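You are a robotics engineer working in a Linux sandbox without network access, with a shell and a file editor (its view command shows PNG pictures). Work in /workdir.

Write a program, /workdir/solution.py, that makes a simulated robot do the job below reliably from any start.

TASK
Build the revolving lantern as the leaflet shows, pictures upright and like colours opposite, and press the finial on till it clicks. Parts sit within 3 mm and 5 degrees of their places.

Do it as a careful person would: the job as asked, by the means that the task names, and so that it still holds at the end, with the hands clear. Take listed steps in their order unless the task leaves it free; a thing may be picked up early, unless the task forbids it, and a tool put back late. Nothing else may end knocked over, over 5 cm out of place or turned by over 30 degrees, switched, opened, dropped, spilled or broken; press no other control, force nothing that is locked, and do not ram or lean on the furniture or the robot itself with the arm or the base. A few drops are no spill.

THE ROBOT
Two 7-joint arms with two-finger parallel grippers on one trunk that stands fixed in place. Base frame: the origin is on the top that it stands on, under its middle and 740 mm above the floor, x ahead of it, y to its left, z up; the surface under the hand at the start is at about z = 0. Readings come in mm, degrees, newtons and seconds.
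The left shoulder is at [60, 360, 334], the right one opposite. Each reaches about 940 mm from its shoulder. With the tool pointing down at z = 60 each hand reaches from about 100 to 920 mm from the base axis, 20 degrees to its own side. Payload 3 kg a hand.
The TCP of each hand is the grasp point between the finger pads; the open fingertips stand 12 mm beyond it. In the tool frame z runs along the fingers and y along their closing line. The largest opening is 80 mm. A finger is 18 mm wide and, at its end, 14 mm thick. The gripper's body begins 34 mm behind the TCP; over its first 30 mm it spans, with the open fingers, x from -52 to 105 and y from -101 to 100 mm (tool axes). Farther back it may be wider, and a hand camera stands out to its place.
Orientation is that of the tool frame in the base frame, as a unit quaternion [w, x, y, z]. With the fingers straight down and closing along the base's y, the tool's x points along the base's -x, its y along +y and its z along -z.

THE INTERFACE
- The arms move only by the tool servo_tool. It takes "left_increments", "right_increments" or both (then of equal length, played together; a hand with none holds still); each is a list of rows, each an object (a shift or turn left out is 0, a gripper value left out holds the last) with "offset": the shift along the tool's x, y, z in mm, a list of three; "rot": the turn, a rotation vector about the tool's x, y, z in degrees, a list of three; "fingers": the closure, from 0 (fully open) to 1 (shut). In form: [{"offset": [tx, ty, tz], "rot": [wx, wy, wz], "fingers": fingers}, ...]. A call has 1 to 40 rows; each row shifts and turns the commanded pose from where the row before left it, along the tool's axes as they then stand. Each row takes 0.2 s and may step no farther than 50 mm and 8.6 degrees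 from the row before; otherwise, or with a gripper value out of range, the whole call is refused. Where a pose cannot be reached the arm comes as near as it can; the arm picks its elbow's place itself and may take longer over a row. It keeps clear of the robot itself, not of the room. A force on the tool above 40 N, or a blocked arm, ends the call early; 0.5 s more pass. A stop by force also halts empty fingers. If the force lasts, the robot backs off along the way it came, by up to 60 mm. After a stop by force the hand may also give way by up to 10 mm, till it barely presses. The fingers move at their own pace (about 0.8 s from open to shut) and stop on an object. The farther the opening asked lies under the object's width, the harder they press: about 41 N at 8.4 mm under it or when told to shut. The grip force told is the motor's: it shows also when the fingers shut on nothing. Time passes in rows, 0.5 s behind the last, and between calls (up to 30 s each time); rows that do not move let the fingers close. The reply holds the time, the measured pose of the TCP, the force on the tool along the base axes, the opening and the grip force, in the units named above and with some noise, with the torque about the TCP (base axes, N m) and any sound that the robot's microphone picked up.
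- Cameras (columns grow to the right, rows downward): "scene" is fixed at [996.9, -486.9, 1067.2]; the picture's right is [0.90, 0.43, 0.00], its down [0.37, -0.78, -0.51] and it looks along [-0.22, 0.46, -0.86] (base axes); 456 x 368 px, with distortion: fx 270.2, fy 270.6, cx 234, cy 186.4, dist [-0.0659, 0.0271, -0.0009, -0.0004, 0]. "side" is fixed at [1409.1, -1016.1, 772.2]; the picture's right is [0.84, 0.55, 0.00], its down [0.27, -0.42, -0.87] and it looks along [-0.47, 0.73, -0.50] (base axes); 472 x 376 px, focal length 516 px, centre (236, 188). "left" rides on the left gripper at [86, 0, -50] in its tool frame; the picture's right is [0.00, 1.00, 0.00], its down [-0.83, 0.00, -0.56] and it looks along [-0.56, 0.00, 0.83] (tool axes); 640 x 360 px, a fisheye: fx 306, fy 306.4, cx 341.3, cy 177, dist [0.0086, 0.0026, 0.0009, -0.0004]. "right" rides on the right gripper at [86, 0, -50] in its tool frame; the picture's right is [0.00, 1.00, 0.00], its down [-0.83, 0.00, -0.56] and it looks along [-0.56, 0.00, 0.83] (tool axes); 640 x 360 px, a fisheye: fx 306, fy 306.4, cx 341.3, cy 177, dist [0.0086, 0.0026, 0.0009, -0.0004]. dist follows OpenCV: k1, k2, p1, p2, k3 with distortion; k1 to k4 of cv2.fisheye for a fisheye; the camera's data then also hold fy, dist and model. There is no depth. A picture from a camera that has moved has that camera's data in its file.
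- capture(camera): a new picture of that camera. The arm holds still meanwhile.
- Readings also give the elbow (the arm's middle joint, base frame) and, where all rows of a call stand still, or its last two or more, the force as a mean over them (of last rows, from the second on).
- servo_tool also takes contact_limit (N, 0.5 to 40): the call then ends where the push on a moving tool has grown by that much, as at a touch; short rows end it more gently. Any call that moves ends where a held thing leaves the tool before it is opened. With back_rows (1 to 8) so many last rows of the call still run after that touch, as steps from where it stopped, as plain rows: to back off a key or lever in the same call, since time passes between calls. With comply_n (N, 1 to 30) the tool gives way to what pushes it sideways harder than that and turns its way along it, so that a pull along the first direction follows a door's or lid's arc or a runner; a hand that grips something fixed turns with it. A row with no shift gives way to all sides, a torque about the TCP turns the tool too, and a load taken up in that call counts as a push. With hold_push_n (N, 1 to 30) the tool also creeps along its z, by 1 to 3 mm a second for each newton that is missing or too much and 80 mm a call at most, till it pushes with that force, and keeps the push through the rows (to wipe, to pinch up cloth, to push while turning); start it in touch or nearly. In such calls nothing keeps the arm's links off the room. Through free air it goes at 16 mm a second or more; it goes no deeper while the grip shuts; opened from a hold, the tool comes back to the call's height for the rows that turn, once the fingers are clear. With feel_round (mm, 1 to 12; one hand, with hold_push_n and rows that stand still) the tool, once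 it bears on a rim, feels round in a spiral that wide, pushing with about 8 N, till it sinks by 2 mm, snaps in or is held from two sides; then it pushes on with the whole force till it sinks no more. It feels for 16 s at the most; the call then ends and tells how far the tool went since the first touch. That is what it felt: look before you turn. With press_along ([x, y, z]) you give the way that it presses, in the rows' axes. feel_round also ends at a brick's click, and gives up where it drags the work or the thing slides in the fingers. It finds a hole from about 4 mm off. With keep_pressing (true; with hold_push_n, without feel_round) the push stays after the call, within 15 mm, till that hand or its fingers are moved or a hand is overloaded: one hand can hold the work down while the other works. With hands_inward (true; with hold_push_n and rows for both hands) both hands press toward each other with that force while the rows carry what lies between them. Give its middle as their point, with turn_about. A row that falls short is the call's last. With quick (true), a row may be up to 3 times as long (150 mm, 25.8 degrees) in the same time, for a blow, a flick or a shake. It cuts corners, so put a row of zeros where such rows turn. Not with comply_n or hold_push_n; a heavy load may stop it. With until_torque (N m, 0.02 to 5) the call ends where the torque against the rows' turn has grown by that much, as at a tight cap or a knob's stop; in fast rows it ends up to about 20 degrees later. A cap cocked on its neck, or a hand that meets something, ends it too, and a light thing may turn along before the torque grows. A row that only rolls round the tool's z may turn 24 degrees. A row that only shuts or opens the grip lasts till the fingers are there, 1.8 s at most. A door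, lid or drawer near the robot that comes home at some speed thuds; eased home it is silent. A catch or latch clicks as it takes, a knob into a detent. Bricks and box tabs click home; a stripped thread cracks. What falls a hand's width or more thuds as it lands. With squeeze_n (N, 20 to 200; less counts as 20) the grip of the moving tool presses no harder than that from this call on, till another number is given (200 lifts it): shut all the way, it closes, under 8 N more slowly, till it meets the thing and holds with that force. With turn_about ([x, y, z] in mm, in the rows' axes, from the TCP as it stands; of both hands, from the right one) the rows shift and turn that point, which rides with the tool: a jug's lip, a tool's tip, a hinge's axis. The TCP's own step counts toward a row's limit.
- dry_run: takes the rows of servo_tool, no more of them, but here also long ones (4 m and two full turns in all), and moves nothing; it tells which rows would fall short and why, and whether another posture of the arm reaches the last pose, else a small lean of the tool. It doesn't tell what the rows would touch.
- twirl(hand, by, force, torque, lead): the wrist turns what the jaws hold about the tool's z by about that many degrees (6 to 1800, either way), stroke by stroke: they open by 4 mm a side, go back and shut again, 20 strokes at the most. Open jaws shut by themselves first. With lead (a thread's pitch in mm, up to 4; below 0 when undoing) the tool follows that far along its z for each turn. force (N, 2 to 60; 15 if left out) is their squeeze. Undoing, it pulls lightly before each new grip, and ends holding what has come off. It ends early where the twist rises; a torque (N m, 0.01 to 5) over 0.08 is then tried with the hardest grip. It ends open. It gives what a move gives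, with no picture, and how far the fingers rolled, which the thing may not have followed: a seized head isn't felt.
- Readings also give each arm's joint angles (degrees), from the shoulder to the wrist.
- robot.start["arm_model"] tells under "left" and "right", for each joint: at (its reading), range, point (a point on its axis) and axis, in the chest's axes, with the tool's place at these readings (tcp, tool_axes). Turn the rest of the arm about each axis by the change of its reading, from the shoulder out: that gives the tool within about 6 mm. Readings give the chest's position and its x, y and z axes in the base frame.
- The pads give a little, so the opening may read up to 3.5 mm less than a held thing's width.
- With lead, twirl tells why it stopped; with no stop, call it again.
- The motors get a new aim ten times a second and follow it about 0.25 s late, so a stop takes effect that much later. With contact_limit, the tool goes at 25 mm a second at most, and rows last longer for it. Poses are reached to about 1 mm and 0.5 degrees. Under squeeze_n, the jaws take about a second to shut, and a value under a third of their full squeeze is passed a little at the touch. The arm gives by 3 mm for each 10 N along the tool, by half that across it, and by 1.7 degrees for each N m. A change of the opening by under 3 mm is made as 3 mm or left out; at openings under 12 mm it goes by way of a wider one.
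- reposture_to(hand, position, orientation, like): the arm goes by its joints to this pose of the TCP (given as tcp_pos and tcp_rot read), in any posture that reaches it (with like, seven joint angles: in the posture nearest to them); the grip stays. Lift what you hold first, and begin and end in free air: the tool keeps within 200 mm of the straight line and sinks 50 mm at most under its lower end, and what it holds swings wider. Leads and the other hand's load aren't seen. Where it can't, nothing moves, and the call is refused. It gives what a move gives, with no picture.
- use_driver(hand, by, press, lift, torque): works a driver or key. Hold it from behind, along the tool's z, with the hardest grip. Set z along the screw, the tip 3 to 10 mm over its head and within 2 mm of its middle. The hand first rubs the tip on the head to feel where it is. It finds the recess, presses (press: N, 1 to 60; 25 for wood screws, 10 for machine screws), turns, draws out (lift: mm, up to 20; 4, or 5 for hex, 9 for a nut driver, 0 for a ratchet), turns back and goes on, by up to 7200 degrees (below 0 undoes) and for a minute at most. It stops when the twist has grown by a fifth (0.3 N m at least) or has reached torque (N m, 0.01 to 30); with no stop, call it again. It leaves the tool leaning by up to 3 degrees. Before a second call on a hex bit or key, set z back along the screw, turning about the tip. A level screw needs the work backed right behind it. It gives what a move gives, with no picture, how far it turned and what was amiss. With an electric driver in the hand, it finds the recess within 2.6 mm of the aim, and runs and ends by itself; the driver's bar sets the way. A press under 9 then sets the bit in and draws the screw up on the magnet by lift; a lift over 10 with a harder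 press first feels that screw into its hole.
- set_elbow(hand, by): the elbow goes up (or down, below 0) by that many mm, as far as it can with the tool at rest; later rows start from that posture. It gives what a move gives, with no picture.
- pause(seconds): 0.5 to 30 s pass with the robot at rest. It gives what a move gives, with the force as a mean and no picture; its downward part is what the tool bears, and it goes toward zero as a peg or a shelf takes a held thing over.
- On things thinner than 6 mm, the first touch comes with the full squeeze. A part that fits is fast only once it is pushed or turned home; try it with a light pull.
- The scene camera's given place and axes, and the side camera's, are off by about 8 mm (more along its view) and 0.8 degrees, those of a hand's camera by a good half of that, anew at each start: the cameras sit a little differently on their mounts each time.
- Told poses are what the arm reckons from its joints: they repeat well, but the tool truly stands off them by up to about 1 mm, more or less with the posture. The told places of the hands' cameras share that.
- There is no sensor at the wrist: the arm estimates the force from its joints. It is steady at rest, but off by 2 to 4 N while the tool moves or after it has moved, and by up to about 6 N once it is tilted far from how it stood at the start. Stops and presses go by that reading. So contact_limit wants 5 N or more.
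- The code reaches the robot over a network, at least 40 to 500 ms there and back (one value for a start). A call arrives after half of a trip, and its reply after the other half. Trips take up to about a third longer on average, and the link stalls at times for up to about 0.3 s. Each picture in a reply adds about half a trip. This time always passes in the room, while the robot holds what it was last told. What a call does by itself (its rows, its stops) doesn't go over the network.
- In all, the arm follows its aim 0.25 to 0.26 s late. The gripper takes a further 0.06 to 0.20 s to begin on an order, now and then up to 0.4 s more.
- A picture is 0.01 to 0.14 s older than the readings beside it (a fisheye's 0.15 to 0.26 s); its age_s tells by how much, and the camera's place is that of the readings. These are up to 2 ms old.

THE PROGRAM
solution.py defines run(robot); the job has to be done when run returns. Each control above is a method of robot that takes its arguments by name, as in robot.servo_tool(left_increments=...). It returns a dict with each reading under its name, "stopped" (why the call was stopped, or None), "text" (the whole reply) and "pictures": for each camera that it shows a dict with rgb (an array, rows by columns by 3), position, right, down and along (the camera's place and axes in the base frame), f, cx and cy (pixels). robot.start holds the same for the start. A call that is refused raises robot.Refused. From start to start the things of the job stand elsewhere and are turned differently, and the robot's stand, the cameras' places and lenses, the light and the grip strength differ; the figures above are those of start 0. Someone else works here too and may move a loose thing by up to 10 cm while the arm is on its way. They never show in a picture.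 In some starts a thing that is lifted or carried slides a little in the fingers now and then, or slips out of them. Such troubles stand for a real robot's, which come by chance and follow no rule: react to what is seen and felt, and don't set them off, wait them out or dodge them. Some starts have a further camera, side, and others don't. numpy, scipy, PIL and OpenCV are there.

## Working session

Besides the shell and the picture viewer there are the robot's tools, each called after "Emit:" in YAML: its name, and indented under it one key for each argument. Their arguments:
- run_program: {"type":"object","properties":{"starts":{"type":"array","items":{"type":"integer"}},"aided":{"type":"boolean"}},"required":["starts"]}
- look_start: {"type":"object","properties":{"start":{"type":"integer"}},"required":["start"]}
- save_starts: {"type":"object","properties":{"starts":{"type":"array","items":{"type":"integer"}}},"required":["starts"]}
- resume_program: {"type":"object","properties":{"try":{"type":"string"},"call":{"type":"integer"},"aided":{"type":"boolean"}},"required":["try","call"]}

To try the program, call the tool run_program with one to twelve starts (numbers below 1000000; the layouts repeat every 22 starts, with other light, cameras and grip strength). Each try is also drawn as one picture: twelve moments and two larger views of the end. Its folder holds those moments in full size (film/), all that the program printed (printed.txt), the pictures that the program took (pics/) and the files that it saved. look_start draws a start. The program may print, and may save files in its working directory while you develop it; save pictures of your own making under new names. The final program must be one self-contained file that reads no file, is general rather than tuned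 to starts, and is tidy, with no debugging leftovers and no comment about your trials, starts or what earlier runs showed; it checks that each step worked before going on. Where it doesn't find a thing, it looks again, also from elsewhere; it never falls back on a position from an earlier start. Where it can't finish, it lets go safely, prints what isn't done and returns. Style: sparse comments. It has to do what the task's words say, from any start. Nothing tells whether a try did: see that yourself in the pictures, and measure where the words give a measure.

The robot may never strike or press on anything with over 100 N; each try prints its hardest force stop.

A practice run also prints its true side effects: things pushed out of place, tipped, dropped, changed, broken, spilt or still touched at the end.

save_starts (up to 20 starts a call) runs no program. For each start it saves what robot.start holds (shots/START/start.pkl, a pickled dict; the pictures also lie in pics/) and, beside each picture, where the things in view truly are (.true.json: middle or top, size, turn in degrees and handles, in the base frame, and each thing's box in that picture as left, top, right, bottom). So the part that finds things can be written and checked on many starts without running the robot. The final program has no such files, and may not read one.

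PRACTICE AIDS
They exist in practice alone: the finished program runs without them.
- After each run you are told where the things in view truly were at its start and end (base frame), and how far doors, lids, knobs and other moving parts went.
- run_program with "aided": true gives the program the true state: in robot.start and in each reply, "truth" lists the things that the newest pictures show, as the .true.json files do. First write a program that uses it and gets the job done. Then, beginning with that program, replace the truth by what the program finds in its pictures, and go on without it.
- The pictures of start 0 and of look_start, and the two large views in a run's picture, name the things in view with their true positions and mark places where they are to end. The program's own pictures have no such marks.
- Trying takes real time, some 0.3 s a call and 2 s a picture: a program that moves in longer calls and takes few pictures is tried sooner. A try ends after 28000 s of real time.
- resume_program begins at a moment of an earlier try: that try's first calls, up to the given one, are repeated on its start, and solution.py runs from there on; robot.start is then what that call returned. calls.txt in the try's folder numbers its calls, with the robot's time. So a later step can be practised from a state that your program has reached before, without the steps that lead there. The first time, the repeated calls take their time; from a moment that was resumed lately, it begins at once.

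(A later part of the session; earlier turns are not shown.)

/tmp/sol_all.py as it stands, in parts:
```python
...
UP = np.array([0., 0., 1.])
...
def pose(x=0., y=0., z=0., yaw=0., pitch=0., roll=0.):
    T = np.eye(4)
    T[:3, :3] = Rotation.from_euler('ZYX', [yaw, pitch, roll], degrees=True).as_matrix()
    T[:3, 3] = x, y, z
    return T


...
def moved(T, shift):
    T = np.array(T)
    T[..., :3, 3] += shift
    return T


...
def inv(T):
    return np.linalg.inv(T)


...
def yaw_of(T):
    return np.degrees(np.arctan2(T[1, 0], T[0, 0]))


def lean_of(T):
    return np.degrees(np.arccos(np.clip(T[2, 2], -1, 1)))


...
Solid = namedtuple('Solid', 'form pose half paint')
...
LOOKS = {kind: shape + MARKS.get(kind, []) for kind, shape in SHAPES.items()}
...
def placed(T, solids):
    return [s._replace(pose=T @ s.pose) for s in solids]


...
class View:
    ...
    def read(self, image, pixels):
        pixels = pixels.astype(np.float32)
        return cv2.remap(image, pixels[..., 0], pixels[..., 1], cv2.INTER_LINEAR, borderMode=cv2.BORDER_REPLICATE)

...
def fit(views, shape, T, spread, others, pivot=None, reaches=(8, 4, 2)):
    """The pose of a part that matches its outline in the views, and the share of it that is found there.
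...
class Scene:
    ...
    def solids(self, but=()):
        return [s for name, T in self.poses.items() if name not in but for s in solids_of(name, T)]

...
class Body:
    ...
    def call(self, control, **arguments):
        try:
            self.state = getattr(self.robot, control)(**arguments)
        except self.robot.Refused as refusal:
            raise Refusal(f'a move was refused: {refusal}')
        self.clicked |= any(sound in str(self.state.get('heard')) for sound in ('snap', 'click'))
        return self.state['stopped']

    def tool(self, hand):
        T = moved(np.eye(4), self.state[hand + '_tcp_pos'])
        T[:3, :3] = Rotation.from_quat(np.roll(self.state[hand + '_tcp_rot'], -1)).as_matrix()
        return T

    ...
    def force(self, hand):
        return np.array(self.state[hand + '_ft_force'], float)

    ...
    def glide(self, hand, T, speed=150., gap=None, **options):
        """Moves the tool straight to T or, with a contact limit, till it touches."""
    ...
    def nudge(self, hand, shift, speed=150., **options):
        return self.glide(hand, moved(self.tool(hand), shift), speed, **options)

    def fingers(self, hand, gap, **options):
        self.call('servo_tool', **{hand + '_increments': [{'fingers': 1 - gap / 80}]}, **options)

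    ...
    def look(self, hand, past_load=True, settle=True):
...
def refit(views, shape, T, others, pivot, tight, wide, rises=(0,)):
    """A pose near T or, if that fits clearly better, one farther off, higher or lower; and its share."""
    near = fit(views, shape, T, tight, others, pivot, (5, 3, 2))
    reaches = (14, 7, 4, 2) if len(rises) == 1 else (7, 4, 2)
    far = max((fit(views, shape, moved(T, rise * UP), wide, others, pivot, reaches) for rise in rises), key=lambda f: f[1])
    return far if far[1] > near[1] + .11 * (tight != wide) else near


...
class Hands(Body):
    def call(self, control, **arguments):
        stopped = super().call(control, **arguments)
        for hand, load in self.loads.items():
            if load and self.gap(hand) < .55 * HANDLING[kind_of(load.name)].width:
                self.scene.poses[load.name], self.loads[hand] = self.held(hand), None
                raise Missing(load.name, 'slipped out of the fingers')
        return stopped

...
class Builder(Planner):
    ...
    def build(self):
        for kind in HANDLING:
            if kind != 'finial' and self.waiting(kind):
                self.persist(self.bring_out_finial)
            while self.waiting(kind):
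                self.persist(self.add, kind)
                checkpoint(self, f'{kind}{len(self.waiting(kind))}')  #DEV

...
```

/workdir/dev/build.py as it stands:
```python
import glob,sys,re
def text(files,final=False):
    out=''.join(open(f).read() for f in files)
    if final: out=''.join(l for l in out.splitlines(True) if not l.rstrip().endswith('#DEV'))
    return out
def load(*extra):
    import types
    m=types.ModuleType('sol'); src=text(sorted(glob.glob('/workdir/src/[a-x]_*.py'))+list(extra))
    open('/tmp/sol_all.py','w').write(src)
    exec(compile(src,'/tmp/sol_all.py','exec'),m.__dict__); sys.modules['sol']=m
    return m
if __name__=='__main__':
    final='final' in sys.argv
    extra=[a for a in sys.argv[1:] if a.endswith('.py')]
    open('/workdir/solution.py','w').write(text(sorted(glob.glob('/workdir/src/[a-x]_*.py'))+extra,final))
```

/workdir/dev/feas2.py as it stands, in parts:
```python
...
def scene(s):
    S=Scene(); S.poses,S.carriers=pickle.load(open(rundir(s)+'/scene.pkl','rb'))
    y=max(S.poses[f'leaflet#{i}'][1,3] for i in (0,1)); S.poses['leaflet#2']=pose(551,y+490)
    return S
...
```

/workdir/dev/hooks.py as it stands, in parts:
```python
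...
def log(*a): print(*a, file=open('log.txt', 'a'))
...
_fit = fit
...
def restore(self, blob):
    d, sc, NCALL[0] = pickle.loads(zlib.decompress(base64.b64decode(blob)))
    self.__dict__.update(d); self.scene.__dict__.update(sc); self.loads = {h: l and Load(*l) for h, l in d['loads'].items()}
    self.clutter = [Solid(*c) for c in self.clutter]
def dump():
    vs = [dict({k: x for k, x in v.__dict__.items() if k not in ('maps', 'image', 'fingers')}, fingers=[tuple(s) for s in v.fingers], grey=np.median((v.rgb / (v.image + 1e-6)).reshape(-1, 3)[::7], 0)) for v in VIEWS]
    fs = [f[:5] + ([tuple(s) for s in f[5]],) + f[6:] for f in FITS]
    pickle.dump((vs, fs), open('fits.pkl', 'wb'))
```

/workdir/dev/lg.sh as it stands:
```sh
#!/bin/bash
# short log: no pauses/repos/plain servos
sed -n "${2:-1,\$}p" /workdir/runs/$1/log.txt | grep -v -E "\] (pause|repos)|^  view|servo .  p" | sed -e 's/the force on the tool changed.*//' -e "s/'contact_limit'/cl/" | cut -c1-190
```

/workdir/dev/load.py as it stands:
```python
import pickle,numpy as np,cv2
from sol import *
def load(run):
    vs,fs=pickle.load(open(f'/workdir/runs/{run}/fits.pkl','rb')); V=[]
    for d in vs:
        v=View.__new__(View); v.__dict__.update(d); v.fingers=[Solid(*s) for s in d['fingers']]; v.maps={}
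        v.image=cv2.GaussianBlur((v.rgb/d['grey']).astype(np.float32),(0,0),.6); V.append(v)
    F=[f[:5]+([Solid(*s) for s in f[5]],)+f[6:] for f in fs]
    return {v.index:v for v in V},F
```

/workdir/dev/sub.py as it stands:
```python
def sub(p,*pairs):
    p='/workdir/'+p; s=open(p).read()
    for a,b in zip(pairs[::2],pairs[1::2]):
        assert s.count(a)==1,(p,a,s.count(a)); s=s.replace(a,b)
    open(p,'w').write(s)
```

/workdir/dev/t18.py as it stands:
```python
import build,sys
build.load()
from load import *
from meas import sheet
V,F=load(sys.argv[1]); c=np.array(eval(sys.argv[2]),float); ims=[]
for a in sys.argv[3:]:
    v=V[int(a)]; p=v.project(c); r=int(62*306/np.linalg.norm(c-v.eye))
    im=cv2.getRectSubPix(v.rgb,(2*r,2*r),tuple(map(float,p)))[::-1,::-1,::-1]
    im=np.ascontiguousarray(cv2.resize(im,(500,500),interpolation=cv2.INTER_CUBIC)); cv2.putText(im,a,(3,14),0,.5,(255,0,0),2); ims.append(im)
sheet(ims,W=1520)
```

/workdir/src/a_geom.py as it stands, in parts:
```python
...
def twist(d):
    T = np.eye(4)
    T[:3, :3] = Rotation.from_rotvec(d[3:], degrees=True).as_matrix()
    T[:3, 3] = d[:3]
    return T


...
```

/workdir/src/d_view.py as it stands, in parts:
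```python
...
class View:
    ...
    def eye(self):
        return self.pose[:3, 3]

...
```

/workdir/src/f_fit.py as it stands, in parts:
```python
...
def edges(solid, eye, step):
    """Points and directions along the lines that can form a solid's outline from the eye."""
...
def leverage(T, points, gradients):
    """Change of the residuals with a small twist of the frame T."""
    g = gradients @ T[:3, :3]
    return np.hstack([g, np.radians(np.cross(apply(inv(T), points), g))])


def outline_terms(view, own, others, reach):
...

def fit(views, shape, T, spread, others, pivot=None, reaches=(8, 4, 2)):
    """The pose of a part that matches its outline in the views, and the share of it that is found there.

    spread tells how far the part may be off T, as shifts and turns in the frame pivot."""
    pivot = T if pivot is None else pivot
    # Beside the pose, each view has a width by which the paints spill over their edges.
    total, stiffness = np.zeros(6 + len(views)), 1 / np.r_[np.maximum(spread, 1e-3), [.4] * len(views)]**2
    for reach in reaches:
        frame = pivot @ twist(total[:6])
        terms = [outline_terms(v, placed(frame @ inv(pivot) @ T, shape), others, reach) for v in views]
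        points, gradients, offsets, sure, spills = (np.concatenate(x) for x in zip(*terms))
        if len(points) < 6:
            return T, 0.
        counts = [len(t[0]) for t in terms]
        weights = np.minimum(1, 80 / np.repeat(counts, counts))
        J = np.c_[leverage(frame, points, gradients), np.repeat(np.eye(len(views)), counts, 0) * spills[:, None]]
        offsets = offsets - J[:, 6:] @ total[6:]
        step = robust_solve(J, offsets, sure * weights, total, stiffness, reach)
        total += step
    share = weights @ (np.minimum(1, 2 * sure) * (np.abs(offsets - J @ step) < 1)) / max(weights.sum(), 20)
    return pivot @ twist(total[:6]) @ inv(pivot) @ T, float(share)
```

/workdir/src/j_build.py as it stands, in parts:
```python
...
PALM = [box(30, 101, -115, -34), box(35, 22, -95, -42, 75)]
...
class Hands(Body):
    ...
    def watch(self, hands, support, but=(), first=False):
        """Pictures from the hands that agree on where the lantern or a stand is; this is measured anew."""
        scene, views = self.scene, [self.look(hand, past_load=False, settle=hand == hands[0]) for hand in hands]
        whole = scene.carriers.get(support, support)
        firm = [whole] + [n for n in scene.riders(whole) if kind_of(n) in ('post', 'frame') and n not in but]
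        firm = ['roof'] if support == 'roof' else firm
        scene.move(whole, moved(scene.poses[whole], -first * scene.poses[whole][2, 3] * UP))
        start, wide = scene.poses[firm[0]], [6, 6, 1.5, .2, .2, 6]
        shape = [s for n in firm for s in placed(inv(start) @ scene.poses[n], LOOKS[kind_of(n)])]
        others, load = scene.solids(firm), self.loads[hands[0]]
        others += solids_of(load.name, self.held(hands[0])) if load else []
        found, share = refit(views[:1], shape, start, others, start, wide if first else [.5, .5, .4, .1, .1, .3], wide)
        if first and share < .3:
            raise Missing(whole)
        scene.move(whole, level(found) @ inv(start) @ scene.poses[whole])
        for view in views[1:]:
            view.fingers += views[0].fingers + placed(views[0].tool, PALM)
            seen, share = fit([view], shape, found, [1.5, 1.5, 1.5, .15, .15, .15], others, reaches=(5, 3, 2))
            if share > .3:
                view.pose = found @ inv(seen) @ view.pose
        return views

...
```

```bash
cd /workdir; cat dev/res.py; cat dev/x5.py; echo ------; cat dev/x4.py | head -60; cat src/d_view.py src/e_find.py
```

```text
# usage: res.py RUN TAG xfile [call]  -> solution.py that restores the checkpoint
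import sys,pickle,zlib,base64,build,glob
run,tag,x=sys.argv[1:4]
d,sc,n=pickle.load(open(f'/workdir/runs/{run}/cp_{tag}.pkl','rb'))
if len(sys.argv)>4: n=int(sys.argv[4])
blob=base64.b64encode(zlib.compress(pickle.dumps((d,sc,n)))).decode()
open('/workdir/solution.py','w').write(build.text(sorted(glob.glob('/workdir/src/[a-x]_*.py'))+['/workdir/dev/hooks.py','/workdir/dev/'+x])+f'\nBLOB = {blob!r}\n')
print('try',run,'call',n)
def run(robot):
    b=Builder(robot); restore(b,BLOB)
    try: b.add('spindle'); b.add('drum')
    finally: dump()
------
def run(robot):
    b = Builder(robot); A = b.arms['right']; goal = b.posture('right', *SURVEY[4]); a = b.joints('right')
    def go(q, like=True):
        T = A.frames(q)[0, 7]
        try:
            b.call('reposture_to', hand='right', position=T[:3, 3].tolist(), orientation=np.roll(Rotation.from_matrix(T[:3, :3]).as_quat(), 1).tolist(), **({'like': A.to_readings(q)} if like else {}))
            print('ok', np.round(A.to_readings(q)), np.round(A.to_readings(b.joints('right')))); return True
        except Failed as e: print('NO', np.round(A.to_readings(q)), T[:3, 3].round(), e)
    for t in (1, .9, .8, .7, .6, .5, .4, .3, .2, .1):
        if go(a + t * (goal - a)): break
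    go(goal); go(a); go(goal)
    print(b.state['text'][:300])


# ---------------------------------------------------------------- pictures

def ramp(x, start, end):
    return np.clip((x - start) / (end - start), 0, 1)


def likeness(paint, rgb):
    """How well colours, given relative to the table's grey, match a paint (0 to 1)."""
    r, g, b = np.moveaxis(np.maximum(rgb, .05), -1, 0)
    warm, blue, bright = np.log(r / g), np.log(b / g), np.maximum(r, g)
    if paint in ('red', 'lacquer'):
        return ramp(warm, .4, .75) * ramp(blue, -.35, -.2) * ramp(bright, .3, .45)
    if paint == 'maroon':
        return ramp(warm, .14, .32) * ramp(blue, -.25, -.14)
    if paint == 'slit':
        return ramp(warm, .36, .18)
    if paint == 'green':
        return ramp(warm, -.15, -.35)
    if paint in ('wood', 'gold', 'fan'):
        return ramp(blue, -.1, -.22) * ramp(warm, 0, .08) * ramp(warm, .8, .55)
    if paint == 'cream':
        return ramp(bright, 1.15, 1.4) * ramp(blue, -.02, -.06) * ramp(warm, .2, .1)
    if paint == 'ivory':
        return ramp(blue, -.04, -.09) * ramp(warm, .18, .11) * ramp(bright, .5, .7)
    if paint == 'colour':
        return ramp(np.hypot(warm, blue), .2, .3)
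    if paint == 'white':
        return ramp(np.minimum(g, b), .85, 1.3)
    if paint == 'dark':
        return ramp(bright, .95, .65)
    if paint == 'black':
        return ramp(bright, .6, .35)
    if paint == 'print':
        return np.maximum(ramp(warm, .25, .4), ramp(blue, -.5, -.65))
    return ramp(np.hypot(warm, blue), .2, .1) * ramp(bright, .5, .7)


def finger_boxes(gap):
    return [s for y in (-1, 1) for s in (box(9.5, 8, -8, 13, 0, y * (gap / 2 + 7.5)),
                                         box(11, 14, -36, -8, 0, y * (gap / 2 + 15)))]


class View:
    """A picture from a hand's fisheye camera."""

    def __init__(self, picture, hand, tool, gap):
        self.hand, self.tool, self.rgb = hand, tool, picture['rgb']
        self.told = np.eye(4)
        self.told[:3, :3] = Rotation.from_matrix(
            np.array([picture['right'], picture['down'], picture['along']], float).T).as_matrix()
        self.told[:3, 3] = picture['position']
        self.pose = self.told
        self.focal = np.array([picture['f'], picture.get('fy', picture['f'])])
        self.centre = np.array([picture['cx'], picture['cy']])
        self.lens = np.r_[picture['dist'][3::-1], 1]
        self.size = np.array(self.rgb.shape[1::-1])
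        self.fingers = placed(tool, finger_boxes(gap))
        self.image, self.maps = None, {}

    @property
    def eye(self):
        return self.pose[:3, 3]

    def project(self, points):
        X = (points - self.eye) @ self.pose[:3, :3]
        r = np.hypot(X[..., 0], X[..., 1]) + 1e-9
        angle = np.minimum(np.arctan2(r, X[..., 2]), 1.5)
        return X[..., :2] * (angle * np.polyval(self.lens, angle**2) / r)[..., None] * self.focal + self.centre

    def local_rays(self, pixels):
        x = (pixels - self.centre) / self.focal
        angle = radius = np.linalg.norm(x, axis=-1) + 1e-9
        for _ in range(4):
            angle = radius / np.polyval(self.lens, angle**2)
        return np.concatenate([x * (np.sin(angle) / radius)[..., None], np.cos(angle)[..., None]], -1)

    def rays(self, pixels):
        return self.local_rays(pixels) @ self.pose[:3, :3].T

    def shows(self, pixels, margin=3):
        inside = ((pixels > margin) & (pixels < self.size - 1 - margin)).all(-1)
        return inside & (np.linalg.norm((pixels - self.centre) / self.focal, axis=-1) < 1.04)

    def sees(self, points, solids=(), slack=3.):
        distance = np.linalg.norm(points - self.eye, axis=1)
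        first = cast(self.fingers + list(solids), self.eye, unit(points - self.eye)).min(0)
        return self.shows(self.project(points)) & (first > distance - slack)

    def read(self, image, pixels):
        pixels = pixels.astype(np.float32)
        return cv2.remap(image, pixels[..., 0], pixels[..., 1], cv2.INTER_LINEAR, borderMode=cv2.BORDER_REPLICATE)

    def colours(self, points):
        return self.read(self.image, self.project(points)[None])[0]

    def balance(self, grey):
        """Scales the colours by the table's grey, or by the one given if too little of the table shows."""
        table = grid(np.arange(660, 930, 10), np.arange(-550, 450, 10), [0])
        pixels = self.project(table)
        seen = self.read(self.rgb, pixels[None])[0][self.sees(table)].astype(float)
        seen = seen[np.ptp(seen, axis=1) < .2 * seen.max(1)]
        if len(seen) > 150:
            grey = np.median(seen, 0)
        self.image = cv2.GaussianBlur((self.rgb / grey).astype(np.float32), (0, 0), .6)
        return grey

    def map(self, paint):
        if paint not in self.maps:
            self.maps[paint] = likeness(paint, self.image).astype(np.float32)
        return self.maps[paint]


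def grid(*axes):
    return np.array(list(itertools.product(*axes)), float)


# ---------------------------------------------------------------- finding parts

def spots(paint, weight, z, points):
    return [(paint, z, x, y, weight / len(points)) for x, y in points]


def circle(r, n=12, x=0.):
    a = np.arange(n) * 2 * np.pi / n
    return np.c_[x + r * np.cos(a), r * np.sin(a)]


def outline(hx, hy, n=5):
    t = np.linspace(-.85, .85, n)
    return np.vstack([grid(t * hx, (-hy, hy)), grid((-hx, hx), t * hy)])


# Turns to try, and the colours expected (weight over 0) or not (under 0) around a part on the table.
PROBES = {
    'base': (range(0, 90, 5), spots('red', .5, 18, outline(63, 63)) + spots('red', .5, 18, outline(30, 30, 3))
             + spots('red', -.7, 18, outline(82, 82))),
    'frame': (range(0, 90, 5), spots('red', .5, 24, outline(62, 62)) + spots('red', .5, 24, outline(43, 43))
              + spots('red', -.6, 24, outline(82, 82)) + spots('red', -.6, 24, outline(15, 15, 2))),
    'roof': (range(0, 90, 5), spots('green', .7, 12, outline(57, 57)) + spots('red', .3, 54, circle(7, 6))
             + spots('green', -.7, 12, outline(71, 71))),
    'light': ([0], spots('cream', 1, 18, np.vstack([circle(9), circle(16)])) + spots('cream', -1, 18, circle(27))),
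    'drum': ([0], spots('fan', .7, 54, circle(24, 17)) + spots('red', .5, 72, circle(3, 4))
             + spots('fan', -.5, 54, circle(41, 17))),
    'finial': (range(0, 360, 15), spots('wood', .5, 10, circle(7, 8)) + spots('wood', .5, 6, circle(3.5, 6, 13))
               + spots('wood', -.8, 10, circle(28, 16, 4)) + spots('wood', -.4, 10, circle(15, 8)[2:7])
               + spots('red', -1, 10, circle(16, 8, 4)) + spots('green', -1, 10, circle(16, 8, 4))),
    'post stand': (range(0, 360, 3), spots('wood', .7, 18, outline(94, 24, 7))
                   + spots('wood', .3, 120, grid(POST_SLOTS, [0])) + spots('wood', -.7, 18, outline(110, 40, 7))),
    'panel stand': (range(0, 180, 4), spots('print', .4, 110, grid((-40, -20, 0, 20, 40), PANEL_SLOTS))
                    + spots('print', .6, 54, grid((-40, -20, 0, 20, 40), PANEL_SLOTS))
                    + spots('print', -.7, 110, outline(60, 68)) + spots('red', -.5, 18, outline(30, 36))),
    'leaflet': (np.arange(-21, 21.1, 1.5), [p for inset, weight in ((6, .5), (-6, -.5)) for p in
                spots('white', weight, 2, grid([96 - inset], np.linspace(-200, 200, 21)))
                + spots('white', weight, 2, grid(range(-10, 91, 10), (inset - 210, 210 - inset)))]),
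}


class Maps:
    """Several views laid over each other on level planes."""
    CELL, MARGIN = 2, 130

    def __init__(self, views, solids, x_range=(440, 960), y_range=(-720, 1000)):
        self.views, self.solids, self.layers, self.planes = views, solids, {}, {}
        self.xs, self.ys = (np.arange(*r, self.CELL, dtype=np.float32) for r in (x_range, y_range))
        self.depths = []
        for v in views:
            pixels = np.stack(np.meshgrid(*(np.arange(0, n + 4, 4.) for n in v.size)), -1)
            depth = cast(v.fingers + solids, v.eye, v.rays(pixels.reshape(-1, 2))).min(0).reshape(pixels.shape[:2])
            self.depths.append(np.where(v.shows(pixels), np.minimum(depth, 650), 0).astype(np.float32))

    def layer(self, paint, z):
        if z not in self.planes:
            points = np.stack(np.meshgrid(self.xs, self.ys, [z]), -1)[:, :, 0]
            self.planes[z] = []
            for v, depth in zip(self.views, self.depths):
                pixels, distance = v.project(points).astype(np.float32), np.linalg.norm(points - v.eye, axis=-1)
                weight = (v.read(depth, pixels / 4) > distance - 5) * np.minimum(300 / distance, 1)
                self.planes[z].append((pixels, weight.astype(np.float32)))
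        if (paint, z) not in self.layers:
            total = sum(v.read(v.map(paint), p) * w for v, (p, w) in zip(self.views, self.planes[z]))
            mean = total / (sum(w for _, w in self.planes[z]) + .1)
            self.layers[paint, z] = np.pad(cv2.GaussianBlur(mean, (0, 0), .8), self.MARGIN)
        return self.layers[paint, z]

    def clutter(self):
        """Low blocks wherever something coloured shows beside the known things."""
        layer = self.layer('colour', 10)[self.MARGIN:-self.MARGIN, self.MARGIN:-self.MARGIN]
        rows, columns = np.nonzero(cv2.erode(layer, np.ones((3, 3))) > .6)
        points = np.c_[self.xs[columns], self.ys[rows], np.full((len(rows), 2), [10, 0])]
        cells = np.unique(np.rint(points[clearances(self.solids, points) > 9, :2] / 16), axis=0) * 16
        return [box(10, 10, 0, 10, x, y) for x, y in cells]

    def find(self, kind, count=1, apart=40):
        """The best places for a part, as (score, pose on the table)."""
        yaws, probes = PROBES[kind]
        best = np.full((len(self.ys), len(self.xs)), -9, np.float32)
        turn = np.zeros_like(best)
        for yaw in yaws:
            score, R = np.zeros_like(best), pose(yaw=yaw)[:2, :2]
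            for paint, z, x, y, weight in probes:
                i, j = np.rint(R @ [x, y] / self.CELL).astype(int) + self.MARGIN
                score = cv2.scaleAdd(self.layer(paint, z)[j:j + len(self.ys), i:i + len(self.xs)], weight, score)
            turn[score > best] = yaw
            best = np.maximum(best, score)
        found = []
        for _ in range(count):
            j, i = np.unravel_index(best.argmax(), best.shape)
            found.append((float(best[j, i]), pose(self.xs[i], self.ys[j], 0, turn[j, i])))
            best[np.hypot(self.xs - self.xs[i], self.ys[:, None] - self.ys[j]) < apart] = -9
        return found
```

```bash
cd /workdir/dev; cat > x7.py <<'E'
def run(robot):
    b=Builder(robot); restore(b,BLOB); h='right'
    S=pose(618.9,-152.8,24.); T0=b.tool(h); rnd=np.random.default_rng(1)
    def there(tag):
        v=b.look(h,settle=False); X,s=_fit([v],LOOKS['spindle'],S,[1,1,1,1.5,1.5,0],b.scene.solids(['spindle']),None,(5,3,2))
        print(tag,round(s,2),round(lean_of(X),1),b.force(h)[2],end=' | '); return s>.25
    try:
        for i in range(30):
            b.nudge(h,-2.5*UP,50,gap=14); b.call('pause',seconds=1)
            if not there('open'): break
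            b.nudge(h,7*UP,2)
            if not there('eased'): break
            b.fingers(h,26)
            b.nudge(h,45*UP,60)
            if not there('up'): break
            print()
            b.glide(h,moved(T0,6*UP),40,gap=20); b.nudge(h,-14*UP,5,contact_limit=5); b.fingers(h,0)
            b.nudge(h,6*UP,15); d=np.r_[rnd.normal(0,.6,2),0]
            if b.glide(h,moved(T0,d-3*UP),15,contact_limit=7): b.nudge(h,-1.5*UP,10)
            print(i,(b.tool(h)-T0)[:3,3].round(1),b.force(h),end=' ')
    finally: dump()
E
python res.py 048_start59 light0 x7.py 185; sed -n 183,187p ../runs/048_start59/calls.txt | cut -c1-150
```

```text
try 048_start59 call 185
183 296.4 s pause
184 296.6 s capture
185 296.8 s capture
186 299.4 s servo_tool
187 301.1 s pause
```

Emit:
resume_program:
  try: "048_start59"
  call: 185

```text
start 59: the program ran to its end; ended at 889 s after 409 calls; force stops 0; side effects: lt spindle is still touched; picture: runs/049_start59/film.png
truly, at the start (base frame, mm): lantern base middle [617.0, -154.0, 11.0], turned 112.0 degrees; lantern light middle [819.0, 7.0, 9.0], turned -92.0 degrees; spindle middle [727.0, -8.0, 47.0], turned 91.0 degrees; paper drum middle [875.0, 158.0, 36.0], turned 42.0 degrees; grooved post middle [727.0, 32.0, 73.0], turned 91.0 degrees; grooved post middle [726.0, 72.0, 73.0], turned 91.0 degrees; grooved post middle [725.0, 112.0, 73.0], turned 91.0 degrees; grooved post middle [725.0, 152.0, 73.0], turned 91.0 degrees; yellow lantern panel middle [843.0, 327.0, 63.0], turned 100.0 degrees; pink lantern panel middle [810.0, 321.0, 63.0], turned 100.0 degrees; yellow lantern panel middle [772.0, 314.0, 63.0], turned 100.0 degrees; pink lantern panel middle [735.0, 307.0, 63.0], turned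 100.0 degrees; top frame middle [819.0, -533.0, 14.0], turned -151.0 degrees; lantern roof middle [816.0, -187.0, 31.0], turned -116.0 degrees; finial middle [820.0, -58.0, 9.0], turned 89.0 degrees; xylophone leaflet middle [559.0, 280.0, 133.0], turned -90.0 degrees
truly, at the end (base frame, mm): lantern base middle [619.0, -155.0, 11.0], turned 112.0 degrees; lantern light middle [619.0, -155.0, 27.0], turned -76.0 degrees; spindle middle [619.0, -155.0, 64.0], turned 126.0 degrees; paper drum middle [875.0, 158.0, 36.0], turned 42.0 degrees; grooved post middle [728.0, 32.0, 73.0], turned 92.0 degrees; grooved post middle [727.0, 72.0, 73.0], turned 92.0 degrees; grooved post middle [726.0, 112.0, 73.0], turned 92.0 degrees; grooved post middle [725.0, 152.0, 73.0], turned 92.0 degrees; yellow lantern panel middle [843.0, 327.0, 63.0], turned 100.0 degrees; pink lantern panel middle [810.0, 321.0, 63.0], turned 100.0 degrees; yellow lantern panel middle [772.0, 314.0, 63.0], turned 100.0 degrees; pink lantern panel middle [735.0, 307.0, 63.0], turned 100.0 degrees; top frame middle [819.0, -533.0, 14.0], turned -151.0 degrees; lantern roof middle [816.0, -187.0, 31.0], turned -116.0 degrees; finial middle [794.0, -296.0, 15.0], turned 3.0 degrees; post stand middle [727.0, 72.0, 9.0], turned 92.0 degrees
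.74 1.4 0.9 | 
4 [ 0.9  0.6 -0.3] [-0.4 -0.3  4.6] open 0.78 0.3 7.8 | eased 0.82 0.3 -0.3 | up 0.7 1.1 -0.1 | 
5 [ 1.   0.3 -0.3] [-1.1 -0.6  5. ] open 0.73 0.8 10.1 | eased 0.83 0.5 -0.3 | up 0.76 1.4 -0.3 | 
6 [ 0.4 -0.6 -0.3] [-1.2  0.3  5.8] open 0.78 0.1 9.7 | eased 0.81 0.2 0.3 | up 0.8 1.4 -0.6 | 
7 [-0.1  0.8 -0.3] [-0.1  1.   3.1] open 0.77 0.3 8.9 | eased 0.82 0.4 0.0 | up 0.75 1.4 -0.6 | 
8 [ 0.5  0.4 -0.4] [-0.9 -0.4  5.7] open 0.77 0.6 10.1 | eased 0.82 0.5 0.0 | up 0.71 0.2 0.0 | 
9 [-0.1 -0.1 -0.2] [-0.5 -0.4  4.5] open 0.77 0.4 7.8 | eased 0.78 0.3 0.0 | up 0.69 0.1 0.7 | 
10 [ 0.4  0.4 -0.2] [-0.9  0.8  4.3] open 0.78 0.7 10.2 | eased 0.81 0.6 0.2 | up 0.68 0.9 0.9 | 
11 [ 1.4  0.5 -0.2] [-2.  -0.2  5.6] open 0.69 0.9 10.8 | eased 0.79 0.5 0.8 | up 0.66 1.3 -0.9 | 
12 [-0.4 -0.8 -0.1] [-0.8  1.6  3.3] open 0.68 0.3 8.9 | eased 0.77 0.3 0.5 | up 0.66 1.5 -0.7 | 
13 [ 0.3 -0.2 -0.5] [-0.5  0.6  3. ] open 0.73 0.4 8.5 | eased 0.81 0.3 0.3 | up 0.73 1.3 -1.0 | 
14 [ 0.2  0.2 -0.5] [-0.3  0.8  2.9] open 0.69 0.6 8.6 | eased 0.83 0.2 -0.1 | up 0.7 1.3 -0.3 | 
15 [ 2.  -0.2 -0.2] [-1.9 -0.1  5.3] open 0.75 1.0 8.6 | eased 0.79 0.5 0.2 | up 0.65 0.4 0.6 | 
16 [-0.4  0.9 -0.5] [ 0.1 -1.6  4.9] open 0.73 0.6 10.3 | eased 0.79 0.6 0.1 | up 0.68 0.3 -0.8 | 
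17 [ 0.6  0.4 -0.2] [-0.6  1.2  4. ] open 0.72 0.3 9.2 | eased 0.79 0.4 0.5 | up 0.73 1.0 -0.1 | 
18 [ 0.1 -0.9 -0.3] [0.2 0.8 3. ] open 0.74 0.6 8.6 | eased 0.81 0.2 -0.1 | up 0.64 0.2 -0.1 | 
19 [ 0.4  0.  -0.1] [-1.9 -0.3  4.2] open 0.78 0.5 7.4 | eased 0.84 0.2 -0.9 | up 0.67 0.3 -0.6 | 
20 [ 0.   0.  -0.3] [-0.4 -0.2  4.6] open 0.69 0.5 8.7 | eased 0.73 0.3 -0.1 | up 0.64 0.5 -0.8 | 
21 [ 0.4 -0.3 -0.6] [-1.2 -0.4  5.3] open 0.74 1.1 8.5 | eased 0.77 0.3 -0.7 | up 0.72 1.0 -1.0 | 
22 [ 0.4  0.  -0.5] [-0.1 -0.3  2.4] open 0.75 0.7 8.1 | eased 0.78 0.3 -1.2 | up 0.7 1.7 -0.8 | 
23 [-0.2 -0.4 -0.4] [-0.8  0.3  3. ] open 0.78 0.5 8.4 | eased 0.78 0.3 -0.1 | up 0.69 0.3 0.2 | 
24 [ 1.5 -0.3  5.6] [-1.3  0.2  2.7] open 0.75 0.4 0.0 | eased 0.73 0.2 0.0 | up 0.79 1.5 -0.5 | 
25 [ 0.3 -0.4 -0.5] [-1.4 -0.4  4.1] open 0.76 0.6 8.3 | eased 0.75 0.4 -0.1 | up 0.72 1.7 0.2 | 
26 [ 0.6  0.4 -0.4] [-0.7 -0.1  2.3] open 0.75 0.9 8.0 | eased 0.71 0.4 -0.8 | up 0.67 1.5 -1.2 | 
27 [ 0.2 -0.4 -0.4] [-2.4 -0.7  5. ] open 0.68 0.7 8.4 | eased 0.79 0.6 -1.3 | up 0.75 1.9 -1.1 | 
28 [ 0.4  0.4 -0.6] [-1.2 -0.7  3.9] open 0.66 0.5 7.5 | eased 0.8 0.4 -0.4 | up 0.73 1.6 -0.1 | 
29 [ 0.5 -0.5 -0.4] [ 0.2 -0.5  4.1]
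```

```bash
cd /workdir; dev/lg.sh 048_start59 74,150 | cut -c1-170 | grep -v ROUTE; cd dev;  python t18.py 048_start59 "794,-296,15" 16 17 
```

```text
== survey call 56 t 81.4
SCENE {'leaflet#0': ([558.5, 280.5, 0.0], np.float64(180.0)), 'leaflet#1': ([577.9, -487.0, 0.0], np.float64(3.1)), 'base': ([617.5, -153.1, -0.0], np.float64(21.7)), 'fr
FINIAL 0.75 0.44
   carry option right [-15.  30.] 0.7547132061608625 0.9526406985499571 0.39441911005703617 [ 757.68 -291.32] -75.00000000000003
   carry option left [270.  30.] 0.046681150480291096 0.8726009988190467 0.25008245273394875 [554.49   7.78] -120.00000000000001
  fit 0 finial v[12] share 0.61 d[ 0.11  0.82 -0.   -0.    0.    0.02] at [818.51 -72.02  13.59] yaw -90.8 lean 109.0
  [68 122.9] servo r {cl: 8} p[817.1 -65.   15.3] F[0.6 0.9 0.9] M[-0.16  0.16  0.  ] g41.9  
TROUBLE the finial slipped out of the fingers
  fit 1 finial v[13, 14, 15] share 0.39 d[ 6.66 -0.08 -0.    0.    0.    1.79] at [744.8  -78.2   13.59] yaw -88.2 lean 109.0
  fit 2 finial v[13, 14, 15] share 0.43 d[ 5.1   0.65 -0.   -0.   -0.    0.01] at [745.09 -64.    13.59] yaw 90.0 lean 109.0
FINIAL 0.95 0.54
   carry option right [  0. -10.] 0.9492050389279842 0.9388498765773247 0.6322807748440388 [ 796.35 -293.65] -135.0
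   carry option left [-15.  20.] 0.02489639392922372 0.9399810020137611 0.27033785065211735 [556.35 -36.35] 135.0
  fit 3 finial v[16] share 0.51 d[ 3.01  0.42 -0.   -0.   -0.   -2.9 ] at [745.96 -67.02  13.59] yaw 87.1 lean 109.0
  [93 161.9] servo r {cl: 8} p[745.4 -76.4  14.7] F[0.3 0.  0.9] M[ 0.04  0.09 -0.09] g41.9  
  [101 173.6] servo r {cl: 5} p[ 790. -300.   15.] F[-0.4 -0.3  1. ] M[-0.05  0.12 -0.04] g19.8 stopped in row 8 (right hand): 
  fit 4 finial v[17] share 0.49 d[ 5.07  0.34  0.   -0.    0.    1.27] at [ 787.49 -304.31   13.59] yaw -133.7 lean 109.0
  fit 5 finial v[17] share 0.25 d[-4.5   0.7  -0.   -0.   -0.   -4.91] at [ 806.56 -287.52   13.59] yaw 40.1 lean 109.0
  fit 6 finial v[17] share 0.11 d[-4.3  -0.11  0.   -0.   -0.   -9.28] at [ 835.41 -275.53   13.59] yaw 5.7 lean 109.0
  fit 7 finial v[17] share 0.07 d[ 1.75  2.67  0.   -0.    0.   -2.51] at [ 806.85 -278.63   13.59] yaw -167.5 lean 109.0
PLANS [('light', 'l', 0, 0.15)]
JOB light left 0 0.15 tilt -20
```

View /workdir/view/v.png

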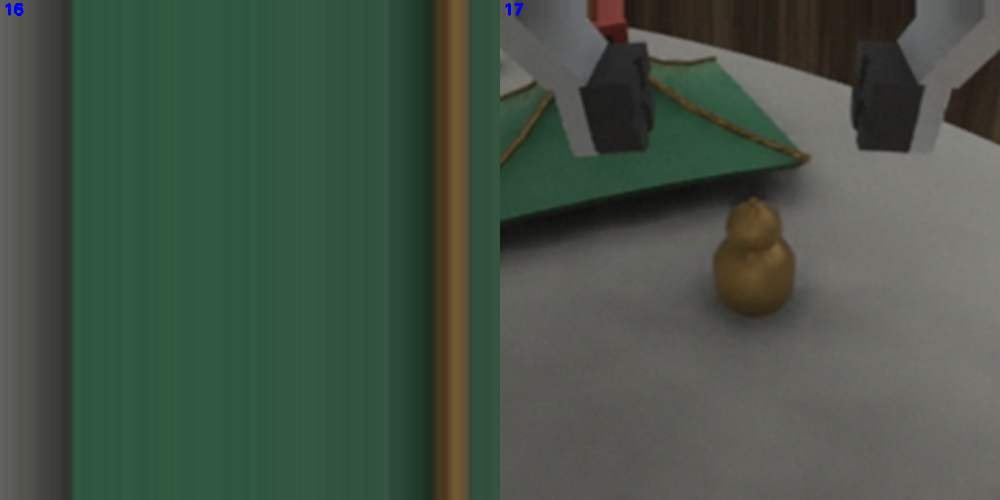

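```bash
cd /workdir; python - <<'E'
import glob,re,os
for f in sorted(glob.glob('runs/*/log.txt')):
    L=open(f).read().split('\n')
    if not any(l.startswith('== survey') for l in L): continue
    job='';ev=[];n=0
    for l in L:
        if l.startswith('JOB'): job=l.split()[1]; n+=1
        if l.startswith('RAKE') and 'None' not in l: job='rake'; n+=1
        if l.startswith('   carry'): job='carry'
        if l.startswith('NOTE slid'): ev.append(f'{n}:{job}'+re.sub(r'\s+',' ',l[10:]))
        if 'slipped out' in l: ev.append(f'{n}:{job} OUT')
    if n>2: print(f.split('/')[1],n,' '.join(ev)[:230])
E
```

```text
016_start0 10 
016_start1 13 
016_start5 13 
018_start1 16 2:spindle
018_start13 11 9:panel#3 9:panel#3
018_start5 17 5:post#0 8:panel#3 8:panel#3 9:panel#0 10:panel#3 10:panel#3
019_start0 14 1:rake[-1.2 -5.1 -0.7] 11:post#2[ 0.3 -0.7 -14.6]
019_start1 5 
019_start13 14 3:drum[ 0.8 0.9 -5. ]
019_start2 14 1:light OUT 2:spindle[-1.1 3.2 6.5] 13:roof[-2.1 0.1 -7.4]
019_start3 14 
019_start4 15 
019_start5 14 4:post#2[ 1.6 0.3 -13.1]
019_start6 11 10:panel#1[-0.1 -0.5 -6.3]
020_start28 15 
020_start29 16 
020_start31 4 
020_start32 14 
020_start33 4 
020_start34 9 7:post#0[ 0.1 0.1 -16.1]
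020_start37 6 
026_start38 14 8:panel#3[-0.3 4.3 -4.3]
026_start40 15 15:finial[ 0.1 -3.2 -0.2]
026_start41 5 
026_start42 10 
026_start43 16 1:light OUT 2:rake[-0.9 -5.9 -0.4] 8:post#0[ -0.3 0.4 -18.5]
026_start44 16 
047_start36 18 
047_start41 23 
047_start42 15 
047_start45 13 
047_start52 16 5:post#0[-0.2 0.1 -3.4] 14:frame[-1.4 -0.5 -4.4]
047_start55 18 15:finial OUT 16:finial[ 3.3 -1. 2.9] 17:finial[-0.4 3.1 0.5] 17:finial[-0.4 3. 6.4]
048_start46 14 
048_start53 16 
048_start56 14 
048_start61 14 11:panel#1[ 0.4 2.5 -6.4]
048_start64 16 
048_start67 8 2:spindle[0.2 1. 3.9] 2:spindle[-2.9 -1.5 -5.2] 8:panel#0 OUT
048_start77 10 5:drum[-2.7 0.4 -6.7] 7:post#1 OUT 8:post#2[ 2.8 -0.1 -9.1]
```

```bash
cd /workdir/dev; cat > t46.py <<'E'
import build,sys,re
build.load()
from load import *
np.set_printoptions(precision=1,suppress=True,linewidth=200)
wide=[6,6,1.5,.2,.2,6]; tight=[.5,.5,.4,.1,.1,.3]
for run in sys.argv[1:]:
    V,F=load(run); mounts=pickle.load(open(f'/workdir/runs/{run}/cp_survey.pkl','rb'))[0]['mounts']
    D=[]; out=[]
    for i in range(len(F)-2):
        a,b,c=F[i:i+3]
        if not(a[1]==b[1]==c[1]=='lantern' and a[0]==b[0]!=c[0] and len(c[0])==1 and c[0][0]==a[0][0]+1): continue
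        views=[V[a[0][0]],V[c[0][0]]]; views[1].pose=views[1].told@mounts[views[1].hand]
        shape=[Solid(*s) for s in a[8]]; start=a[2]; old=c[2]
        rough,share=refit(views,shape,start,a[5],start,a[6],wide)
        (found,s0),(seen,s1)=[fit([v],shape,rough,[1.5,1.5,1.5,.15,.15,.3],a[5],reaches=(5,3,2)) for v in views]
        d=inv(old)@found; e=np.r_[d[:3,3],yaw_of(d)]; D.append(np.r_[e,share])
        if np.abs(e).max()>1 or share<.45: out.append(f'  {i} v{a[0][0]} n{len(shape)} d{e} sh {share:.2f} {s0:.2f} {s1:.2f} old {max(a[4],b[4]):.2f} {c[4]:.2f} at {found[:3,3]} {yaw_of(found):.1f}')
    D=np.array(D); print(run,len(D),'rms',np.sqrt((D**2).mean(0)).round(2).tolist(),'min share',D[:,4].min().round(2)); print('\n'.join(out[:7]))
E
(python t46.py 048_start64 048_start46 048_start56 048_start61 > /tmp/a.txt &  python t46.py 047_start36 047_start41 047_start52 047_start45 > /tmp/b.txt; wait); cat /tmp/a.txt /tmp/b.txt
```

```text
048_start64 63 rms [0.69, 0.35, 0.8, 0.95, 0.65] min share 0.19
  259 v59 n13 d[ 0.6  0.  -1.9 -0. ] sh 0.79 1.00 0.81 old 1.00 0.82 at [741.  212.4  -2.1] 66.2
  273 v61 n13 d[ 0.6  0.  -1.8  0. ] sh 0.79 0.99 0.81 old 0.99 0.78 at [741.1 212.5  -2.1] 66.2
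  287 v63 n13 d[ 1.   0.  -1.7  0. ] sh 0.75 1.00 0.80 old 1.00 0.80 at [741.3 213.1  -1.9] 66.2
  301 v65 n13 d[ 0.6  0.  -1.5  0. ] sh 0.77 1.00 0.82 old 1.00 0.81 at [741.3 212.8  -1.7] 66.2
  875 v150 n23 d[ 0.  -0.2 -0.2  0.1] sh 0.38 0.46 0.47 old 0.47 0.46 at [738.2  16.5  -0.8] 0.2
  889 v152 n23 d[ 3.2  0.8 -3.1 -4.4] sh 0.33 0.43 0.47 old 0.62 0.17 at [738.1  16.7  -0.6] 0.3
  903 v154 n23 d[ 1.6 -0.5  0.1 -1.6] sh 0.19 0.88 0.16 old 0.88 0.14 at [736.1  13.5   3.7] 4.8
048_start46 56 rms [0.2, 0.13, 0.13, 0.16, 0.69] min share 0.46
  346 v69 n15 d[-1.   0.4 -0.   0.6] sh 0.82 0.80 0.88 old 0.91 0.86 at [686.6 -78.5   0.3] 6.1
048_start56 57 rms [0.35, 0.17, 0.16, 0.26, 0.81] min share 0.51
  848 v139 n20 d[-1.8 -0.9  0.1 -1.5] sh 0.65 0.65 0.64 old 0.69 0.58 at [630.8 -16.6 132.8] 6.5
  890 v145 n20 d[-1.6 -0.7  0.1 -1.1] sh 0.58 0.59 0.65 old 0.64 0.63 at [631.  -17.  132.7] 6.9
048_start61 57 rms [0.1, 0.18, 0.16, 0.26, 0.67] min share 0.42
  839 v139 n20 d[ 0.3 -0.9  0.  -1.3] sh 0.58 0.70 0.53 old 0.74 0.42 at [687.1  19.6 133.1] -10.1
  853 v141 n20 d[-0.   0.5  0.2 -0.1] sh 0.42 0.76 0.44 old 0.77 0.43 at [687.   21.1 133.6] -8.9
  881 v145 n20 d[ 0.3 -0.4 -0.1 -1.2] sh 0.57 0.69 0.54 old 0.74 0.44 at [687.5  20.3 132.9] -10.0
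047_start36 60 rms [0.53, 0.18, 0.29, 0.33, 0.75] min share 0.43
  11 v18 n13 d[-1.7 -0.   1.   0. ] sh 0.91 0.99 0.87 old 0.99 0.92 at [729.3 151.    0.7] 93.7
  39 v22 n13 d[-3.   0.   0.1  0. ] sh 0.96 0.98 0.97 old 1.00 0.97 at [729.5 149.7  -0.1] 93.8
  1068 v167 n6 d[-1.8  0.1  0.2  2.1] sh 0.43 0.41 0.65 old 0.72 0.74 at [700.  -57.6 131.1] 81.9
  1082 v169 n6 d[-0.6  0.1  1.6  0.1] sh 0.52 0.43 0.75 old 0.33 0.75 at [700.1 -56.4 132.5] 80.0
047_start41 68 rms [0.79, 0.43, 0.47, 0.41, 0.69] min share 0.26
  1033 v159 n23 d[ 1.1 -0.8  0.1 -0.7] sh 0.76 0.82 0.74 old 0.93 0.72 at [791.5 110.8   0.4] 2.9
  1047 v161 n23 d[ 2.6 -2.7 -1.1 -0.4] sh 0.77 0.00 0.77 old 0.00 0.76 at [793.1 109.   -0.8] 3.2
  1056 v164 n31 d[-1.5  0.6  2.2  0. ] sh 0.59 0.58 0.59 old 0.81 0.60 at [791.1 109.8   1. ] 3.0
  1071 v166 n31 d[-0.8  0.3  1.4  0.1] sh 0.63 0.72 0.60 old 0.79 0.61 at [791.9 109.4   0.2] 3.1
  1114 v177 n6 d[ 2.6  0.3 -0.  -0.2] sh 0.43 0.51 0.70 old 0.53 0.69 at [793.  110.7 132.7] 93.0
  1128 v179 n6 d[ 3.7 -0.2  1.3 -0.3] sh 0.38 0.16 0.63 old 0.32 0.65 at [793.3 111.7 134.5] 92.9
  1142 v181 n6 d[-0.3 -0.   0.1 -0. ] sh 0.26 0.23 0.75 old 0.23 0.75 at [793.2 107.7 133.2] 93.1
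047_start52 56 rms [0.23, 0.15, 0.48, 0.46, 0.7] min share 0.39
  568 v98 n23 d[-0.1  0.  -0.5  0.1] sh 0.39 0.42 0.66 old 0.43 0.66 at [622.4  98.4  -0.7] 61.3
  902 v145 n6 d[-0.1  0.   1.8 -0.2] sh 0.55 0.47 0.67 old 0.50 0.69 at [622.2  96.7 133.7] 61.5
  916 v147 n6 d[0.3 0.1 1.7 0. ] sh 0.39 0.13 0.70 old 0.11 0.71 at [622.3  97.1 133.6] 61.8
  930 v149 n6 d[ 0.2 -0.   1.3  0. ] sh 0.40 0.13 0.68 old 0.14 0.68 at [622.4  97.  133.2] 61.7
  944 v151 n6 d[-1.1  0.6  1.4 -3.3] sh 0.49 0.51 0.51 old 0.49 0.69 at [621.6  95.8 133.4] 58.4
047_start45 52 rms [0.44, 0.47, 0.44, 0.33, 0.65] min share 0.46
  217 v47 n7 d[ 0.  -1.1 -1.   0.2] sh 0.89 1.00 0.85 old 1.00 0.87 at [766.8  -9.1  -1.5] 83.1
  245 v52 n11 d[ 0.7 -0.9 -1.3  0. ] sh 0.59 0.30 0.84 old 0.37 0.79 at [766.6  -8.2  -1.2] 82.7
  287 v58 n11 d[ 2.1 -1.6 -1.9 -0.1] sh 0.57 0.24 0.82 old 0.31 0.76 at [767.2  -6.7  -1.8] 82.6
  451 v83 n23 d[-1.4 -1.4  0.  -1.5] sh 0.66 0.85 0.57 old 0.92 0.60 at [726.6   4.1   0.1] 74.9
  465 v85 n23 d[-1.5 -1.4  0.2 -1.6] sh 0.67 0.84 0.55 old 0.93 0.64 at [726.5   4.1   0.3] 74.8
```

```bash
cd /workdir/dev; cat sub.py; python - <<'E'
from sub import sub
sub('src/f_fit.py', '''def fit(views, shape, T, spread, others, pivot=None, reaches=(8, 4, 2)):
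    """The pose of a part that matches its outline in the views, and the share of it that is found there.

    spread tells how far the part may be off T, as shifts and turns in the frame pivot."""
    pivot = T if pivot is None else pivot
    # Beside the pose, each view has a width by which the paints spill over their edges.
    total, stiffness = np.zeros(6 + len(views)), 1 / np.r_[np.maximum(spread, 1e-3), [.4] * len(views)]**2
    for reach in reaches:
        frame = pivot @ twist(total[:6])
        terms = [outline_terms(v, placed(frame @ inv(pivot) @ T, shape), others, reach) for v in views]
        points, gradients, offsets, sure, spills = (np.concatenate(x) for x in zip(*terms))
        if len(points) < 6:
            return T, 0.
        counts = [len(t[0]) for t in terms]
        weights = np.minimum(1, 80 / np.repeat(counts, counts))
        J = np.c_[leverage(frame, points, gradients), np.repeat(np.eye(len(views)), counts, 0) * spills[:, None]]
        offsets = offsets - J[:, 6:] @ total[6:]
''','''def fit(views, shape, T, spread, others, pivot=None, reaches=(8, 4, 2)):
    """The pose of a part that matches its outline in the views, and the share of it that is found there.

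    spread tells how far the part may be off T, as shifts and turns in the frame pivot."""
    pivot = T if pivot is None else pivot
    # Beside the pose, each view has a shift of its own, and a width by which the paints spill over their edges.
    stiffness = np.maximum(np.r_[spread, np.ravel([[v.slack] * 3 + [.4] for v in views])], 1e-3)**-2
    total = np.zeros(len(stiffness))
    for reach in reaches:
        frame, own = pivot @ twist(total[:6]), total[6:].reshape(-1, 4)
        terms = [outline_terms(v, placed(moved(frame @ inv(pivot) @ T, shift), shape), others, reach)
                 for v, shift in zip(views, own[:, :3])]
        points, gradients, offsets, sure, spills = (np.concatenate(x) for x in zip(*terms))
        if len(points) < 6:
            return T, 0.
        counts = [len(t[0]) for t in terms]
        weights = np.minimum(1, 80 / np.repeat(counts, counts))
        J = np.c_[leverage(frame, points, gradients), block_diag(*[np.c_[t[1], t[4]] for t in terms])]
        offsets = offsets - spills * np.repeat(own[:, 3], counts)
''')
sub('src/d_view.py','''        self.pose = self.told
''','''        self.pose, self.slack = self.told, 0.
''')
sub('src/j_build.py','''        found, share = refit(views[:1], shape, start, others, start, wide if first else [.5, .5, .4, .1, .1, .3], wide)
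''','''        for view in views[1:]:
            view.fingers, view.slack = view.fingers + views[0].fingers + placed(views[0].tool, PALM), .6
        found, share = refit(views, shape, start, others, start, wide if first else [.5, .5, .4, .1, .1, .3], wide)
''','''            view.fingers += views[0].fingers + placed(views[0].tool, PALM)
            seen, share''','''            view.slack = 0.
            seen, share''')
E
head -20 ../src/a_geom.py; sed -i 's/v.maps={}/v.maps={}; v.slack=0./' load.py
python - <<'E'
s=open('/workdir/dev/t46.py').read()
s=s.replace("""        rough,share=refit(views,shape,start,a[5],start,a[6],wide)
        (found,s0),(seen,s1)=[fit([v],shape,rough,[1.5,1.5,1.5,.15,.15,.3],a[5],reaches=(5,3,2)) for v in views]
""","""        views[1].slack=.6
        found,share=refit(views,shape,start,a[5],start,a[6],wide); views[1].slack=0.
        s0=0; seen,s1=fit(views[1:],shape,found,[1.5,1.5,1.5,.15,.15,.15],a[5],reaches=(5,3,2))
""")
open('/workdir/dev/t46.py','w').write(s)
E
```

```text
def sub(p,*pairs):
    p='/workdir/'+p; s=open(p).read()
    for a,b in zip(pairs[::2],pairs[1::2]):
        assert s.count(a)==1,(p,a,s.count(a)); s=s.replace(a,b)
    open(p,'w').write(s)
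"""Builds the revolving lantern with two arms and their hand cameras (mm, degrees, base frame)."""
import itertools
from collections import namedtuple

import cv2
import numpy as np
from scipy.optimize import least_squares
from scipy.spatial.transform import Rotation

HANDS = ('right', 'left')
OTHER = {'right': 'left', 'left': 'right'}
UP = np.array([0., 0., 1.])


class Failed(Exception):
    """A step could not be done."""


class Refusal(Failed):
    """The robot would not make a move."""
```

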